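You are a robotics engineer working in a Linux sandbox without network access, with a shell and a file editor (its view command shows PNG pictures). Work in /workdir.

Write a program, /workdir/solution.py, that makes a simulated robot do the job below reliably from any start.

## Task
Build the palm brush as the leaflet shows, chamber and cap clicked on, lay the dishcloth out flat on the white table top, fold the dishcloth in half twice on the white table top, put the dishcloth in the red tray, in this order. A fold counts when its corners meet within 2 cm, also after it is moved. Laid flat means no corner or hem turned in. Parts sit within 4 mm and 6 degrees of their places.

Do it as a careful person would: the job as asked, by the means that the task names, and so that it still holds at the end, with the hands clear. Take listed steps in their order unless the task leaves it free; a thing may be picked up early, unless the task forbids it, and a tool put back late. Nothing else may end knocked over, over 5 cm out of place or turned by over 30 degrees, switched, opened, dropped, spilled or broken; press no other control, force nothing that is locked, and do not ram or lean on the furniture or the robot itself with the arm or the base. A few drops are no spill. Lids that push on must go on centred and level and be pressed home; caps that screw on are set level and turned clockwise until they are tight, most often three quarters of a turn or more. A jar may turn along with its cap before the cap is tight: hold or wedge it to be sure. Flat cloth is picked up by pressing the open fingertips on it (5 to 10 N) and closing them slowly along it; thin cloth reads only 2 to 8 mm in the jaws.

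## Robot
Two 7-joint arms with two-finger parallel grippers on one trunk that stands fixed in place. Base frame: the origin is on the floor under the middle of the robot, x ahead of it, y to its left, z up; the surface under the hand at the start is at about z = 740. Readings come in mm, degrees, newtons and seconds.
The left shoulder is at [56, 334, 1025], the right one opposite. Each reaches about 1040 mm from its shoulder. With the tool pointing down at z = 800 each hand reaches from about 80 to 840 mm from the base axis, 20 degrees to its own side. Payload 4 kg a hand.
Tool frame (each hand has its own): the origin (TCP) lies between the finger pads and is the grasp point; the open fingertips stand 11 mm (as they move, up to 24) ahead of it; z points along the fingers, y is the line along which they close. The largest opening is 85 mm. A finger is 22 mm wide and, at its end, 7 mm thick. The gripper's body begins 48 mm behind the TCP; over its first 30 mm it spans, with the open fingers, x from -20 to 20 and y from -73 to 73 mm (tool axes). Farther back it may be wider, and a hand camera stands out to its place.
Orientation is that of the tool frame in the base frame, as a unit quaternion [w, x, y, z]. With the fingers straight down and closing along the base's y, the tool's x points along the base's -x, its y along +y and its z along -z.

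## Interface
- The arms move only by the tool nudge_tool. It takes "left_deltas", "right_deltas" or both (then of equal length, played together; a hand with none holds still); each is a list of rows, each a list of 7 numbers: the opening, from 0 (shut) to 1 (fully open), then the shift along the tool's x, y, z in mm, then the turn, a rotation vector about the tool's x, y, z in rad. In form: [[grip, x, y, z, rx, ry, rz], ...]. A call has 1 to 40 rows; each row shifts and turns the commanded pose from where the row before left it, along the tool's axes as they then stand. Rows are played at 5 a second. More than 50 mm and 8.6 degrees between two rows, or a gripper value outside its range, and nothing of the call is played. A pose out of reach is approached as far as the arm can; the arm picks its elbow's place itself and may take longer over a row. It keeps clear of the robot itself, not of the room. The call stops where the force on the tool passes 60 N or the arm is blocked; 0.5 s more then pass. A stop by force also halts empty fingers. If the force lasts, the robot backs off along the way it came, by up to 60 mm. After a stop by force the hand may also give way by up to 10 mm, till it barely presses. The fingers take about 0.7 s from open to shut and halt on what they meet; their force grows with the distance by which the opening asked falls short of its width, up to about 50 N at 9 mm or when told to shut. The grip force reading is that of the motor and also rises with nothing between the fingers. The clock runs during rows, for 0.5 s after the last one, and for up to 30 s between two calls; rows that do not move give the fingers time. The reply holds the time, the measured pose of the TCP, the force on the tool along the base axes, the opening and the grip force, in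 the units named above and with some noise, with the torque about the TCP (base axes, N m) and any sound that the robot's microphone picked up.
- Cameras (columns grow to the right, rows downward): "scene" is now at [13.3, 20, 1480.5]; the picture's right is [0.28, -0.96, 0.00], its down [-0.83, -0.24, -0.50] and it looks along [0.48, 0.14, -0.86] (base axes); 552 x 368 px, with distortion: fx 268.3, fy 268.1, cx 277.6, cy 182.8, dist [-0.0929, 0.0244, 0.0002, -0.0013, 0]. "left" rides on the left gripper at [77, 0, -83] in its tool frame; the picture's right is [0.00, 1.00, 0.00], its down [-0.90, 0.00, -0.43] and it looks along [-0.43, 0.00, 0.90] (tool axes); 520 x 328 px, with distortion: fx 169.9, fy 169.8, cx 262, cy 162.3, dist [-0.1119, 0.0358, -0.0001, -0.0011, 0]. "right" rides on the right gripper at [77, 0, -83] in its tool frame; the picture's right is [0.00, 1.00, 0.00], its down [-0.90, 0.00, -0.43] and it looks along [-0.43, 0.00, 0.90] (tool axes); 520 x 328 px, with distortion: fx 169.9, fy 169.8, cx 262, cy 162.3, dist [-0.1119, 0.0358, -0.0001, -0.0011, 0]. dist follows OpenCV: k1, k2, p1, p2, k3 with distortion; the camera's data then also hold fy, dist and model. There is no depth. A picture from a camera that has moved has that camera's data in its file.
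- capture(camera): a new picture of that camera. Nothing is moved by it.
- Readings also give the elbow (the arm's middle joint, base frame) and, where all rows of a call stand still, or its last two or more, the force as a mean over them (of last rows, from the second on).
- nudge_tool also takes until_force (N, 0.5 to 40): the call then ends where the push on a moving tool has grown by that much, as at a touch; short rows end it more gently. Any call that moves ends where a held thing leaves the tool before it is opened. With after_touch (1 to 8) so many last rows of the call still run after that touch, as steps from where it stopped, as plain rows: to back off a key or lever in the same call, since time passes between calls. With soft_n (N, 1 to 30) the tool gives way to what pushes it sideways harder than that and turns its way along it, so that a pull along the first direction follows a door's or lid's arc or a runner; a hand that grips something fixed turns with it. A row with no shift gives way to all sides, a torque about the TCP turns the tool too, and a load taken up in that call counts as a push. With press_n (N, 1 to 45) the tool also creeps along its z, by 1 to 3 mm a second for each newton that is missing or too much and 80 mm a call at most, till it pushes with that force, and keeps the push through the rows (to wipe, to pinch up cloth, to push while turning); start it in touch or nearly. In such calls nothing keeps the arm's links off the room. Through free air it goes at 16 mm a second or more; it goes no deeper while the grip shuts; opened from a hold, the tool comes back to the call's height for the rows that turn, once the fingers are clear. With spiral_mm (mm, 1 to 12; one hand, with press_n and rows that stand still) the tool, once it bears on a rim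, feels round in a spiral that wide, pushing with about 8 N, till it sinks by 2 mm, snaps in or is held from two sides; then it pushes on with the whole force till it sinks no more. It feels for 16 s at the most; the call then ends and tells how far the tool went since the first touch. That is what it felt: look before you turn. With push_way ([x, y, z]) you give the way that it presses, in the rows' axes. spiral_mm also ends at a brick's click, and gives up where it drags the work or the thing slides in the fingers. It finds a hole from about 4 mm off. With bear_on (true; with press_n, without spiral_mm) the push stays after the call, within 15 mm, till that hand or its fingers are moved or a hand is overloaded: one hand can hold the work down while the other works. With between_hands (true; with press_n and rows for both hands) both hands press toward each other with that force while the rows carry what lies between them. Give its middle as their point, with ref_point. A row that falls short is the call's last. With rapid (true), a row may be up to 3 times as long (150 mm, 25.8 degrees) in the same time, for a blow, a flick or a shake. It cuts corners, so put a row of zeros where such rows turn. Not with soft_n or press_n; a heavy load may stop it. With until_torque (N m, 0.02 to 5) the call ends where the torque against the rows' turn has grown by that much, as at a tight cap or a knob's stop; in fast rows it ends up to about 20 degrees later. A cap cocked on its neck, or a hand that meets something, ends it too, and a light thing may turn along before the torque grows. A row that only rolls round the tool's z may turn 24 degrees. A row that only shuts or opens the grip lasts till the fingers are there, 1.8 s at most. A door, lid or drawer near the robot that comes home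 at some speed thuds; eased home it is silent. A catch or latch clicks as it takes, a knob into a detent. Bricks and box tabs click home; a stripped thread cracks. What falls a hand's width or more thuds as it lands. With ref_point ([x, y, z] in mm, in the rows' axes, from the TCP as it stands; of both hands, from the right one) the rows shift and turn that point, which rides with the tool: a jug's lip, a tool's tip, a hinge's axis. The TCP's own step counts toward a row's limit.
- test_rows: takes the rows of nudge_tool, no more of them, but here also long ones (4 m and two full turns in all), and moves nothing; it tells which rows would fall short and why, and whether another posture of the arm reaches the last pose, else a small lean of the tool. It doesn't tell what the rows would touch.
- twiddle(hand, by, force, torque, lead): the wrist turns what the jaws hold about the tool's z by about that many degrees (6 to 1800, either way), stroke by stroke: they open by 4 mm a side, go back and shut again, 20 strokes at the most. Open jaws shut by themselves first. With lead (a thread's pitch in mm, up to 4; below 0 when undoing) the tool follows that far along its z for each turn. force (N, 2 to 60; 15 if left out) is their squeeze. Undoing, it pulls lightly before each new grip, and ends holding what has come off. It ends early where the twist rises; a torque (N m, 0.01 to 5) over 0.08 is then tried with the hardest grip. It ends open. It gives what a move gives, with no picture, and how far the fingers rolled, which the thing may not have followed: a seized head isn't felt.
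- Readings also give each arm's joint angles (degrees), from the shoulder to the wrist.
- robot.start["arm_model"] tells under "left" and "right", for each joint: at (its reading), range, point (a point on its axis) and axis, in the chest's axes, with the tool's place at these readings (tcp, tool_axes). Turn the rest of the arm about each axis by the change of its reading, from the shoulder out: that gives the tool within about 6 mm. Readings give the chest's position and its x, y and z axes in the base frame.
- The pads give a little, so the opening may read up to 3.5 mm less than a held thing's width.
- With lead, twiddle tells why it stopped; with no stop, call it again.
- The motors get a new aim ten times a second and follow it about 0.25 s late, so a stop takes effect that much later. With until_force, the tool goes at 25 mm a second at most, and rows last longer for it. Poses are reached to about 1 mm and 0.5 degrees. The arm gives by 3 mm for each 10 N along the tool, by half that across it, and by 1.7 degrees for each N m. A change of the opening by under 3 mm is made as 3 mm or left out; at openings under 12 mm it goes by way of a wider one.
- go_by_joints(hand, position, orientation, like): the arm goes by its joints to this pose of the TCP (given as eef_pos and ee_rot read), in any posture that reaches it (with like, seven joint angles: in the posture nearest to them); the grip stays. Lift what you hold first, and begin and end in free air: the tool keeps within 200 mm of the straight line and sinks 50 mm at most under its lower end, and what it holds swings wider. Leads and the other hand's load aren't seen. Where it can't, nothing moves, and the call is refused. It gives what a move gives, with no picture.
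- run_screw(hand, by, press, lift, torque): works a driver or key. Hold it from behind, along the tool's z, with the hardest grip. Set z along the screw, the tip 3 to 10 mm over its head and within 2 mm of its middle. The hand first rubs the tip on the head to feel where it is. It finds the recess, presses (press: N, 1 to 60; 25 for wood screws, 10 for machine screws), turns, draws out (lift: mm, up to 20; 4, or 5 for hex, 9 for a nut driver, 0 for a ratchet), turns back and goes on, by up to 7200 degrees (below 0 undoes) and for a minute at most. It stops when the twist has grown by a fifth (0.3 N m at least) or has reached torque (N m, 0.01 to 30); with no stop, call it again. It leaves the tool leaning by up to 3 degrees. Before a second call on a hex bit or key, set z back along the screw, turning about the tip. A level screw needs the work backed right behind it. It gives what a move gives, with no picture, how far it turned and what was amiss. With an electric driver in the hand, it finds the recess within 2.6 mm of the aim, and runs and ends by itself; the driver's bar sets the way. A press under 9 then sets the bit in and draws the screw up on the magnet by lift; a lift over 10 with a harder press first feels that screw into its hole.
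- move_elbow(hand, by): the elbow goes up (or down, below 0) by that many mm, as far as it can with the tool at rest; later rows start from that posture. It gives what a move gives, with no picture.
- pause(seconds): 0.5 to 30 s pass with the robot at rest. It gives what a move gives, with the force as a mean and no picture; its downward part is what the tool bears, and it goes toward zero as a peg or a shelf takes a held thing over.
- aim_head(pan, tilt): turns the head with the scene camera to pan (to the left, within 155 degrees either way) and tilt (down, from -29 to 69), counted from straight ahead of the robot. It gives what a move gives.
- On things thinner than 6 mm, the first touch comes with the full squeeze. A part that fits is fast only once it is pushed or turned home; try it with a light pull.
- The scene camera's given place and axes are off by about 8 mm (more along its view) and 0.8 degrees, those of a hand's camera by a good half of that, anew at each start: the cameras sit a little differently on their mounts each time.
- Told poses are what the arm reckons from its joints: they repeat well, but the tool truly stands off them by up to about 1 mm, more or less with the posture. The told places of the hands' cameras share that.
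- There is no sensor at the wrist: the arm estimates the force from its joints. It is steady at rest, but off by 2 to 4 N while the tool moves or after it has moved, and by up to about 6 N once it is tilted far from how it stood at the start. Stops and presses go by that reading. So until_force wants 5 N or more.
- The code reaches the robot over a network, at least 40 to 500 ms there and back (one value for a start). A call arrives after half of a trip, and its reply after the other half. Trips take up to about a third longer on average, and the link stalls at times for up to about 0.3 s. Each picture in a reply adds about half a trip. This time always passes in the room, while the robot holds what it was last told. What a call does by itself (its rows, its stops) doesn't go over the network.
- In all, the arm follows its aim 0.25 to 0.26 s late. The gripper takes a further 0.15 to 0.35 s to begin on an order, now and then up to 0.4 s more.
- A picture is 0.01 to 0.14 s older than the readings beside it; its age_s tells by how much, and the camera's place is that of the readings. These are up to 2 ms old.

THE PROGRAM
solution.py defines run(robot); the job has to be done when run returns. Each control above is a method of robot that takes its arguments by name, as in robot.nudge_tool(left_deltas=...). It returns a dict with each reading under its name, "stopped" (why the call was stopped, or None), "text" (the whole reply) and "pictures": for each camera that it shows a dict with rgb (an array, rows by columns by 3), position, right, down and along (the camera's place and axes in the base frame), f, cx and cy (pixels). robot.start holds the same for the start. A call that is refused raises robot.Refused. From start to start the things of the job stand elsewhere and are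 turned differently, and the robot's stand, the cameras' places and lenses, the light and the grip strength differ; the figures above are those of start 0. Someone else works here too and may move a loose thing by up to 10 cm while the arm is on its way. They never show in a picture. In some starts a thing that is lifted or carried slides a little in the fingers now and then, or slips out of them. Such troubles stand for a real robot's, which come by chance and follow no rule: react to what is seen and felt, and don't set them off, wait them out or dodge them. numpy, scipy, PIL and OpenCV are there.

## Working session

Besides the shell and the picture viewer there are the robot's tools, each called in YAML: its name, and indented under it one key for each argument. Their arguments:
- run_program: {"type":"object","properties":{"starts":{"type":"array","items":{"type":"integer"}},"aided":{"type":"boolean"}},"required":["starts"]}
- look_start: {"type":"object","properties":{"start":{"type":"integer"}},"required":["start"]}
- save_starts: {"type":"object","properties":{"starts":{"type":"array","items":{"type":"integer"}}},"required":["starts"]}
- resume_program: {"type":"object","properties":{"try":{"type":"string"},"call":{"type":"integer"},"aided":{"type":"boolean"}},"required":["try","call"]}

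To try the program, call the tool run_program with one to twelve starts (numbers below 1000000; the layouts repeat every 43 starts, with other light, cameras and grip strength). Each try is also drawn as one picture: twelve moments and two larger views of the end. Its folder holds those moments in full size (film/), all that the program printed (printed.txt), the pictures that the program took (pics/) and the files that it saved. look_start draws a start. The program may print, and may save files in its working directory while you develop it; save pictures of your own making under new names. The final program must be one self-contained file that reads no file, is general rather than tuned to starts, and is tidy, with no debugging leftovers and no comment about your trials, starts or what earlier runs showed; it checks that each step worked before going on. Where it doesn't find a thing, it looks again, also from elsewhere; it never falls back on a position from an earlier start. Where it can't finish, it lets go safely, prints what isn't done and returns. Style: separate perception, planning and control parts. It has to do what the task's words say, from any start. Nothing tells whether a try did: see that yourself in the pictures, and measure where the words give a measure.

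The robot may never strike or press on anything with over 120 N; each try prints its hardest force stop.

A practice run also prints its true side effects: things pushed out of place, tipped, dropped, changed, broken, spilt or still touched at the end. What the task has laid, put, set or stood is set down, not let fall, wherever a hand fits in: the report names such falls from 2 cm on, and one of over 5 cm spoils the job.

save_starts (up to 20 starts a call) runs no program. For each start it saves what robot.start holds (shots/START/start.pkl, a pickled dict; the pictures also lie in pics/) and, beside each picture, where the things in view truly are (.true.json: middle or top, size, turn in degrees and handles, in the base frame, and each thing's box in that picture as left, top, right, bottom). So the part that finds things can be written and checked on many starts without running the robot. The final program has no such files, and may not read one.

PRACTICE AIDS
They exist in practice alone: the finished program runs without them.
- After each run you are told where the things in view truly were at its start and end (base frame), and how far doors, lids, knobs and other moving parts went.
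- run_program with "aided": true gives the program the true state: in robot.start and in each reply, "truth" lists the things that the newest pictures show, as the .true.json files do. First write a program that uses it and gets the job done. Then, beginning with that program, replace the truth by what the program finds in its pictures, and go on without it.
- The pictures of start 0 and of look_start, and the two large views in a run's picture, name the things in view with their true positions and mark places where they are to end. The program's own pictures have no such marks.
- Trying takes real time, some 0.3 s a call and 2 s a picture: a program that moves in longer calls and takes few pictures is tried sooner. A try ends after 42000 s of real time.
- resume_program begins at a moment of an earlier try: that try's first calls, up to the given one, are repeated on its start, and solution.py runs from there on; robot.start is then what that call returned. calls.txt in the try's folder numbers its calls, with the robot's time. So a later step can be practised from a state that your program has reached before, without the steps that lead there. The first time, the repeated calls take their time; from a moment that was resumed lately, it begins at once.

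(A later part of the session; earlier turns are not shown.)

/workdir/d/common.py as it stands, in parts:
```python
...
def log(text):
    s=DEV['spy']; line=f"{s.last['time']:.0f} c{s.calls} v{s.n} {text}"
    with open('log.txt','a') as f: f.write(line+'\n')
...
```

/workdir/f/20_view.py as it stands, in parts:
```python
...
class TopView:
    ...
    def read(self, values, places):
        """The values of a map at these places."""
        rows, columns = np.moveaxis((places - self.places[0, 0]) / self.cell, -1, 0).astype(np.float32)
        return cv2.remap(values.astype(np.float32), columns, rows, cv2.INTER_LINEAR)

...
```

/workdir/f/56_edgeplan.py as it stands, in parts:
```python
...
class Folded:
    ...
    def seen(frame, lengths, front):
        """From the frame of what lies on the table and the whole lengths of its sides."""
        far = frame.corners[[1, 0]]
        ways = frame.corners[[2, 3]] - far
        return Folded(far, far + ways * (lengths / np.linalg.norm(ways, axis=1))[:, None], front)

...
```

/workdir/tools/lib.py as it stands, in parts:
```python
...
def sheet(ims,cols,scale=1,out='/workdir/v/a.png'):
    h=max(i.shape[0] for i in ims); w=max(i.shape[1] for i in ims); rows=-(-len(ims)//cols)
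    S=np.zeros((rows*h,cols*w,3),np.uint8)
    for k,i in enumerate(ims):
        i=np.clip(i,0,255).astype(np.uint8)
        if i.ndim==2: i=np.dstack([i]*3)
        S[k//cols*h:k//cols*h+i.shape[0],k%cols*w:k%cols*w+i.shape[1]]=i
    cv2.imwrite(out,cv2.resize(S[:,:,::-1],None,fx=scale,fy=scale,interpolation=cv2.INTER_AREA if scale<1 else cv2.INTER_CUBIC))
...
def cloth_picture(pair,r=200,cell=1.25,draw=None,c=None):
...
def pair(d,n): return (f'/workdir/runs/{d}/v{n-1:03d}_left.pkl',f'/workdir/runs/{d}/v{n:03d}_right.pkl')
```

```bash
cd /workdir && cat runs/118*/log.txt | cut -d' ' -f1,2,4- | tr -s ' ' | cut -c1-135 | head -50
```

```text
298 c3 by joints m r [-20,33,-32,97,20,56,71]>[-17,32,-27,97,17,55,74]
298 c3 ! ['right hand out of reach, approached as far as the arm can: row 1']
298 c6 z [1, 1, 13, 7]
309 c12 iron c2 in36 f8: z [1, 1, 6, 7] sides [287, 295, 293, 289]
318 c16 ! ['stopped in row 4 (right hand): the held thing left the tool; the commanded pose is now the measured one']
320 c19 iron c2 in36 f20: z [1, 1, 8, 7] sides [286, 295, 292, 290]
331 c25 iron c3 in36 f8: z [1, 1, 8, 7] sides [292, 294, 291, 291]
339 c29 ! ['stopped in row 4 (left hand): the held thing left the tool; the commanded pose is now the measured one']
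342 c32 iron c3 in36 f20: z [1, 1, 8, 6] sides [291, 295, 292, 292]
346 c34 by joints m r [-17,32,-26,97,17,55,74]>[-11,30,-17,97,11,54,79]
346 c34 ! ['right hand out of reach, approached as far as the arm can: row 1']
346 c36 SEEN 0.99 top 8 sides [291,295,292,292] z [1,1,8,6] | a0.99 [296,295,293,297] [2,2,10,2] fold_once
362 c43 held w2.4 f45 w2.4 f46 like 0.97
383 c50 by joints m r [-44,30,-54,112,31,53,64]>[-25,22,-25,113,12,48,83]
383 c50 ! ['right hand out of reach, approached as far as the arm can: row 1']
383 c52 SEEN 0.51 top 9 gaps [-2,1,5] [2,-5,8] | a0.50 [147,297,145,299] [3,7,2,1] fold_again
383 c52 slide [[1, -66], [0, -50]] over [-65. -75.]
398 c58 by joints m r [-37,24,-28,111,15,49,90]>[-27,22,-16,111,8,48,97]
398 c58 ! ['right hand out of reach, approached as far as the arm can: row 1']
398 c60 SEEN 0.52 top 9 gaps [-2,1,4] [0,-3,8] | a0.50 [147,301,145,296] [2,8,2,1] fold_again
398 c60 slide [[-105, 0], [-99, 0]] over [-82. -75.]
417 c67 SEEN 0.52 top 9 gaps [-1,0,4] [2,4,-7] | a0.46 [146,276,146,276] [1,8,1,1] fold_again
419 c68 by joints m l [49,40,-18,80,13,62,21]>[59,38,0,80,0,61,31]
419 c68 ! ['left hand out of reach, approached as far as the arm can: row 1']
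430 c76 faces w2.4 f46 w2.4 f46 like 0.96 over [24. 18.] pulled [-2. -2.]
451 c82 by joints g l [-3,80,-104,92,-98,-58,-50]>[-42,17,-4,87,1,76,68]
463 c85 by joints m l [38,48,-28,68,22,70,24]>[51,44,-1,69,1,67,38]
463 c85 ! ['left hand out of reach, approached as far as the arm can: row 1']
463 c87 SEEN 0.27 top 20 SPREAD 8 c0(0,0,z1) c3(-1,0,z3) c2(2,-3,z4) c1(4,2,z8) | a0.25 [144,151,147,151] [2,1,2,10] put_in_tray
463 c87 slide [[-158, 0], [-155, 0]] over [-134. -131.]
473 c88 ! ['left hand out of reach, approached as far as the arm can: row 25 (row 25: the arm would meet the other arm; short by 2.0 mm
473 c88 dishcloth: a move ended early (out of reach)
484 c92 by joints m l [30,73,-98,87,74,99,-30]>[52,36,-22,88,15,59,11]
484 c92 ! ['left hand out of reach, approached as far as the arm can: row 1']
484 c94 SEEN 0.27 top 20 SPREAD 8 c0(0,0,z1) c3(-1,0,z3) c2(2,-3,z4) c1(4,2,z8) | a0.24 [148,143,148,146] [3,2,1,12] put_in_tray
484 c94 slide [[-170, 0], [-167, 0]] over [-146. -143.]
494 c95 ! ['left hand out of reach, approached as far as the arm can: row 26 (row 26: the arm would meet the other arm; short by 4.0 mm
494 c95 dishcloth: a move ended early (out of reach)
505 c99 by joints m l [29,61,-82,88,61,84,-23]>[54,35,-20,89,14,58,12]
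505 c99 ! ['left hand out of reach, approached as far as the arm can: row 1']
505 c101 SEEN 0.27 top 20 SPREAD 8 c0(0,0,z1) c3(-1,0,z3) c2(2,-3,z4) c1(4,2,z8) | a0.24 [146,143,145,146] [1,3,1,10] put_in_tray
505 c101 slide [[-169, 0], [-168, 0]] over [-146. -144.]
526 c107 by joints m r [10,1,36,139,-1,40,116]>[10,1,36,139,-1,40,116]
526 c107 ! ['right hand out of reach, approached as far as the arm can: row 1']
526 c109 SEEN 0.25 top 10 SPREAD 6 c0(0,0,z1) c3(-1,-1,z3) c2(3,-4,z4) c1(1,-1,z7) | a0.19 [147,115,144,115] [1,2,0,0] put_in_tray
528 c110 by joints m l [54,36,-20,88,14,58,12]>[62,34,-6,89,5,57,20]
528 c110 ! ['left hand out of reach, approached as far as the arm can: row 1']
529 c111 by joints m r [10,1,36,139,-1,40,116]>[10,1,36,139,-1,40,116]
529 c111 ! ['right hand out of reach, approached as far as the arm can: row 1']
543 c121 faces w4.0 f35 w5.2 f30 like 0.90 over [26. 29.] pulled [-6. 2.]
```

```bash
cd /workdir; tail -5 runs/118*/log.txt | cut -d' ' -f4- | cut -c1-140; grep -v "by joints" runs/117_start56/log.txt | sed -n '/BRUSH/,$p' | cut -d' ' -f2,4- | tr -s ' ' | sed 's/sides \[[^]]*\] //' | cut -c1-100 | sed -n '8,40p'; cat > /tmp/t.py <<'E'
exec(open('/workdir/tools/lib.py').read())
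d='117_start56'; seen=[int(l.split()[2][1:]) for l in open(f'/workdir/runs/{d}/log.txt') if ' SEEN' in l]
sheet([cloth_picture(pair(d,seen[i]),210,1.4,outline_draw) for i in (2,3,5,6,7,9,10,12)],4)
E
python /tmp/t.py
```

```text
  tray n2 err [ 5. -2.] -0
  by joints g l [-66,76,-115,115,-130,-76,-15]>[-41,17,-2,87,0,76,69]
  by joints m r [0,22,56,88,-18,79,88]>[-29,17,13,87,-3,76,73]
  ! ['right hand out of reach, approached as far as the arm can: row 1']
SEEN 0.26 top 25 SPREAD 16 c1(0,0,z5) c2(-3,-2,z8) c0(-6,8,z10) c3(-10,11,z10) | a0.25 [135,148,160,154] [6,5,4,8] None
c181 held w3.2 f38 w6.4 f17 like 0.00
c191 SEEN 0.31 top 55 z [-10,6,1,1] | a0.30 [213,175,138,95] [1,6,2,1] spread
c191 draw c2 d10 [ 25 120] c1 d31 [204 0] True
c198 SEEN 0.51 top 41 z [1,1,1,1] | a0.49 [281,181,187,151] [15,10,8,3] spread
c198 draw c2 d12 [25 6] c1 d61 [42 11] True
c205 SEEN 0.57 top 39 z [3,2,1,1] | a0.56 [209,201,283,171] [3,1,8,11] spread
c205 take c2 d6 shal c1 d61 deep way -1
c205 take c3 d3 deep c0 d5 shal way 1
c212 held w2.8 f40 w2.0 f47 like 0.00
c223 SEEN 0.76 top 41 z [7,4,2,1] | a0.76 [244,205,234,293] [0,1,1,14] spread
c223 take c2 d40 shal c1 d5 deep way -1
c230 held w2.4 f41 w2.4 f46 like 0.00
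c240 SEEN 0.88 top 16 z [6,3,16,1] | a0.88 [282,245,290,294] [5,1,5,13] spread
c240 draw c2 d4 [ 20 -12] c1 d15 [ 2 -20] True
c247 SEEN 0.9 top 16 z [6,3,4,1] | a0.90 [286,248,296,292] [2,0,2,13] spread
c247 take c2 d3 shal c1 d1 deep way -1
c252 held w1.6 f47 w2.4 f47 like 0.00
c263 SEEN 0.97 top 11 z [6,2,1,1] | a0.96 [293,282,288,298] [4,5,8,10] spread
c263 take c2 d4 shal c1 d4 deep way -1
c268 held w1.6 f47 w2.0 f46 like 0.00
c280 SEEN 0.94 top 18 z [6,2,11,1] | a0.93 [291,264,290,298] [7,3,2,14] spread
c280 draw c2 d7 [21 -5] c1 d17 [11 -5] True
c287 SEEN 0.94 top 18 z [6,2,10,1] | a0.94 [292,265,290,297] [5,2,2,14] spread
c287 take c2 d7 shal c1 d4 deep way -1
c294 held w1.6 f47 w2.4 f45 like 0.00
c305 SEEN 0.95 top 13 z [6,8,8,1] | a0.94 [280,277,288,283] [3,1,5,9] spread
c305 draw c2 d8 [14 7] c1 d9 [0 6] True
c305 draw c3 d20 [-3 52] c0 d16 [-25 50] True
c312 SEEN 0.94 top 18 z [3,8,7,1] | a0.92 [286,282,269,289] [5,1,5,10] spread
c312 draw c2 d8 [12 9] c1 d11 [ 7 11] True
c312 draw c3 d19 [ 1 48] c0 d7 [-2 35] True
c319 SEEN 0.94 top 18 z [2,8,7,1] | a0.93 [286,287,268,287] [5,1,2,9] spread
c319 take c3 d2 deep c0 d8 shal way 1
```

View /workdir/v/a.png

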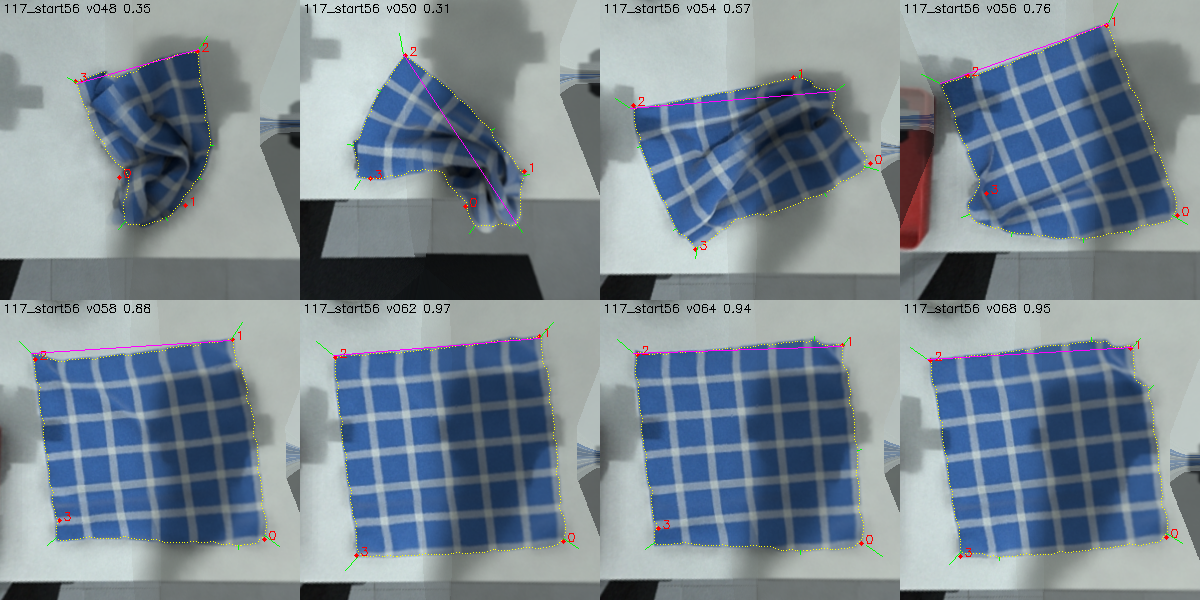

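```bash
cd /workdir && wc -l f/*.py d/*.py && cat mk
```

```text
    42 f/00_head.py
   122 f/10_geometry.py
   148 f/20_view.py
    72 f/25_tray.py
   109 f/27_parts.py
   169 f/30_cloth.py
    90 f/50_reach.py
    43 f/52_brushplan.py
   281 f/54_clothplan.py
   150 f/56_edgeplan.py
   202 f/60_control.py
    92 f/62_fingers.py
    83 f/70_job.py
   161 f/72_brush.py
   227 f/74_cloth.py
    16 f/80_run.py
    17 d/brush.py
    46 d/cl.py
    37 d/cloth.py
    38 d/common.py
   108 d/eg.py
    18 d/fl.py
    30 d/flat.py
    33 d/full.py
    67 d/fv.py
    15 d/ir.py
    28 d/ld.py
    43 d/mf.py
    21 d/pat.py
    20 d/post.py
     4 d/probe.py
    39 d/rf.py
    47 d/stat.py
    26 d/survey.py
     3 d/t1.py
     1 d/t2.py
     5 d/t3.py
     5 d/t4.py
     8 d/t5.py
     1 d/v.py
  2667 total
#!/bin/bash
cd /workdir
python - "$@" <<'P'
import sys,glob
s='\n\n'.join(open(f).read().rstrip('\n')+'\n' for f in sorted(glob.glob('f/*.py')))
if len(sys.argv)>1: s+='\n\n'+open('d/common.py').read()+''.join('\n'+open('d/'+n+'.py').read() for n in sys.argv[1:])
open('solution.py','w').write(s); compile(s,'solution.py','exec')
P
```

```bash
cd /workdir && cat f/74_cloth.py f/80_run.py
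```

```text
class ClothFolder:
    """Spreads the dishcloth, folds it twice and lays it in the tray."""

    def __init__(self, arms, lookout, brush):
        self.arms, self.lookout, self.brush, self.hands = arms, lookout, brush, ClothHands(arms)
        tray = lookout.search(find_tray, "tray")
        self.bench = Bench(persist("measure the table", self.measure_table, 3, arms.park), tray, brush)
        self.expected = None  # where the cloth should be
        self.lengths = None  # of the folded cloth's left and right sides
        self.folds = 0
        self.draws = 0  # since the cloth was last lifted
        self.hangs = 0  # by anything but two open corners

    def work(self):
        persist("slide the dishcloth", lambda: self.slide(self.locate()), 3, self.let_go)
        self.finish()

    def finish(self):
        """Look at the cloth and do the step that it calls for, until it lies folded in the tray."""
        for _ in range(30):
            try:
                cloth = self.survey()
                step = self.next_step(cloth)
                if step is None:
                    return
                step(cloth)
            except Trouble as trouble:
                report(f"dishcloth: {trouble}")
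                persist("let go of the dishcloth", self.let_go, 3, lambda: self.arms.rise(HANDS, 30))
        raise Trouble("could not fold the dishcloth")

    def next_step(self, cloth):
        frame, depths = cloth.frame(90), self.bench.tray.depths(cloth.outline)
        if depths.max() > 0:
            return None if self.folds == 2 and depths.min() > 0 and frame.fits((125, 170), (125, 170), 30) else self.fetch
        if frame.fits((283, 308), (283, 308), 14.5) and cloth.area > 0.96 * CLOTH_SIDE ** 2:
            return self.fold_once
        hidden = 45 if cloth.outline[:, 0].min() < self.bench.table.front + 6 else 0
        if self.folds == 1 and frame.fits((132, 165), (280 - hidden, 315), 25):
            return self.fold_again
        if self.folds == 2 and frame.fits((130, 175), (125 - hidden, 175), 30):
            return self.put_in_tray
        return self.spread

    # Looking

    def measure_table(self):
        rough = self.lookout.search(find_table, "table")
        self.arms.fly(survey_poses(np.array([rough.front + 70, rough.right + 140]), 900))
        table = refine_table([self.arms.look(hand) for hand in HANDS], rough)
        if table is None:
            raise Trouble("its edges are not to be seen")
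        return table

    def update_tray(self):
        """Look for the tray without moving; return whether it stands where it stood."""
        old = self.bench.tray
        tray = find_tray(*map(self.arms.look, HANDS)) or find_tray(self.arms.look("scene"))
        if tray is None:
            raise Trouble("the tray is not to be seen")
        if norm(tray.centre - old.centre) < 10 and abs(wrap(tray.yaw - old.yaw, 90)) < 6:
            return True
        self.bench = Bench(self.bench.table, tray, self.brush)
        return False

    def locate(self):
        return self.lookout.search(lambda view: find_cloth([view], self.bench.table, 3.0), "dishcloth")

    def survey(self):
        """Look at the cloth with both hands' cameras."""
        centre = self.locate().centre if self.expected is None else self.expected
        self.expected = None
        if any(map(self.arms.wound, HANDS)):
            self.arms.park()
        for z in (872, 900, 950):
            self.arms.fly(survey_poses(centre, z), over=872)
            self.arms.raise_elbows(25)
            cloth = find_cloth([self.arms.look(hand) for hand in HANDS], self.bench.table)
            if cloth and cloth.whole:
                self.expected = cloth.centre
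                return cloth
            centre = (cloth or self.locate()).centre
        raise Trouble("the cloth is not wholly in view")

    def approach(self, poses, cloth):
        """Bring the open fingers down to the cloth and make sure that it still lies as it was seen."""
        self.arms.fly({hand: pose.raised(45) for hand, pose in poses.items()}, over=865)
        self.arms.move({hand: pose.raised(12) for hand, pose in poses.items()}, step=12.0)
        self.confirm(cloth)

    def confirm(self, cloth):
        now = find_cloth([self.arms.look(hand) for hand in HANDS], self.bench.table)
        if now is None or cloth.likeness(now) < 0.3:
            raise Trouble("the cloth has been moved")

    # Spreading

    def slide(self, cloth):
        goal = plan_slide(cloth, self.bench)
        self.arms.fly({"left": parked("left")})
        pose = Pose.at_tip(at_height(cloth.centre, TABLE_Z + 14), -90, width=40.0)
        self.hands.drag({"right": reaching("right", pose)}, {"right": goal - cloth.centre})
        self.expected = goal + [40, 0]

    def spread(self, cloth):
        """Hang the cloth by two open corners. Where it has none, draw some out, or else hang it by what sticks out."""
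        self.folds = 0
        for plan in plans_for_spreading(cloth, self.bench, clean=True):
            return self.hang(*plan)
        drawing = plan_drawing(cloth, self.bench) if self.draws < 2 else None
        if drawing:
            return self.draw_apart(cloth, *drawing)
        plans = list(itertools.islice(plans_for_spreading(cloth, self.bench, clean=False), 1 + self.hangs % 3))
        self.hangs += 1
        return self.hang(*plans[-1]) if plans else self.slide(cloth)

    def fetch(self, cloth):
        """Lift a cloth that lies badly on the tray back onto the free table."""
        pose = plan_fetch(cloth, self.bench)
        self.arms.fly({"left": parked("left")})
        self.arms.fly({"right": pose.raised(50)})
        self.hands.pinch({"right": pose}, 8)
        self.arms.rise(["right"], 100)
        self.let_go()

    def draw_apart(self, cloth, poses, shifts):
        self.draws += 1
        self.hands.drag(poses, shifts)
        self.expected = cloth.centre + sum(shifts.values()) / 3

    def hang(self, pinches, hold):
        """Take the cloth up with both hands, let it hang and lay it out."""
        arms, hands = self.arms, self.hands
        lay = plan_lay(hold, SPREADING, self.bench)
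        arms.fly({hand: pose.raised(50) for hand, pose in pinches.items()}, over=865)
        hands.pinch(pinches, 9)
        hands.check()
        arms.move({hand: reaching(hand, pose.spread(0).raised(110)) for hand, pose in pinches.items()}, step=20.0)
        hands.carry(replace(hold, middle=(hold.middle + lay.centre) / 2), lay)
        lay = hands.stretch(lay)
        hands.lay_down(lay)
        hands.unpinch({hand: unit(lay.hold.forward + toward(lay.hold.line) * SIDE[hand]) for hand in HANDS})
        self.draws = 0
        self.expected = lay.centre

    # Folding

    def fold_once(self, cloth):
        """Take the flat cloth by the middles of two opposite hems, so that it hangs doubled, and lay it down."""
        hands, hold = self.hands, hold_across(cloth.frame(90))
        pinches, lay = hold.pinches(TABLE_Z + 8, 0, 40.0), plan_lay(hold, FIRST_FOLD, self.bench)
        self.approach(pinches, cloth)
        hands.pinch(pinches, 8)
        hands.check()
        self.folds, self.expected = 1, lay.centre
        hands.carry(hold, lay)
        hands.lay_down(lay)
        hands.leave(lay)

    def take_near_end(self, cloth):
        """Take the folded cloth's near end if it lies ready, and return how it lay; else slide it that way."""
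        frame, front = cloth.frame(90), self.bench.table.front
        if cloth.outline[:, 0].min() > front + 6 or self.lengths is None:
            self.lengths = frame.sides[[1, 3]]
        folded = Folded.seen(frame, self.lengths, front)
        slide = folded.slide(self.bench.lane)
        if slide:
            starts, ends = slide
            poses = plan_presses(starts, ends, self.bench)
            if poses is None:
                raise Trouble("there is no room to slide the cloth")
            self.expected = cloth.centre + (ends - starts).mean(axis=0)
            self.hands.drag(poses, dict(zip(HANDS, ends - starts)))
            return None
        self.arms.raise_elbows(10)
        self.arms.fly(folded.hold().entering()[0], over=865)
        self.confirm(cloth)
        self.hands.take_by_faces(folded.hold())
        return folded

    def fold_again(self, cloth):
        """Turn the near end of the doubled cloth over onto the far one."""
        folded = self.take_near_end(cloth)
        if folded:
            target = folded.fold_target()
            *arc, down = folded.hold().flipping(target)
            self.folds, self.expected = 2, target.ahead(-60).middle
            self.arms.move(*arc, step=15.0, turn=8.0)
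            self.arms.move(down, step=8.0)
            self.hands.put_down(target, ON_TABLE)

    def put_in_tray(self, cloth):
        """Take the folded cloth by its last fold and lay it in the tray."""
        folded, arms = self.take_near_end(cloth), self.arms
        if folded:
            hold, length = replace(folded.hold(), span=folded.hold().span - SLACK), folded.hanging_length()
            arms.move(*hold.lifting(length), step=15.0, turn=8.0)
            self.hands.check()
            hold = self.bring_to_tray(hold.ahead(80), length)
            self.expected = hold.middle
            arms.move(*hold.landing(length), step=10.0, turn=8.0)
            self.hands.put_down(hold.ahead(LANDED), IN_TRAY)

    def bring_to_tray(self, hold, length):
        """Carry the hanging cloth up to the tray, following the tray if it has been moved."""
        for _ in range(4):
            target = hold.over(self.bench.tray)
            self.arms.move(*hold.carrying(target, length), step=20.0)
            self.hands.check()
            if self.update_tray():
                return target
            hold = target.ahead(SWEEP_START)
        raise Trouble("the tray does not stay in its place")

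    def let_go(self):
        """Lay down what the hands still hold, and open them."""
        arms = self.arms
        high = [hand for hand in self.hands.holding() if arms.pose(hand).tip[2] > TABLE_Z + 60][-1:]
        free = [hand for hand in HANDS if hand not in high]
        arms.set_width(free, 35)
        arms.rise(free, 40)
        for hand in high:
            arms.fly({other: parked(other) for other in free})
            self.expected, self.folds, self.draws = self.bench.middle, 0, 0
            arms.rise([hand], TABLE_Z + 400 - arms.pose(hand).tip[2])
            arms.move(*plan_trail(hand, -50, self.bench), step=20.0)
            self.hands.unpinch({hand: toward(-50)})
def run(robot):
    arms = Arms(robot)
    undone = ["build the palm brush", "lay the dishcloth flat, fold it twice and put it in the tray"]
    try:
        lookout = Lookout(arms)
        for hand in HANDS:
            persist(f"calibrate the {hand} camera", lambda: lookout.calibrate(hand), 3, arms.park)
        builder = BrushBuilder(arms, lookout)
        builder.build()
        undone.pop(0)
        ClothFolder(arms, lookout, builder.place).work()
        builder.check()
        arms.park()
        report("The job is done.")
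    except Trouble as trouble:
        report(f"Giving up: {trouble}. Not done: {'; '.join(undone)}.")
```

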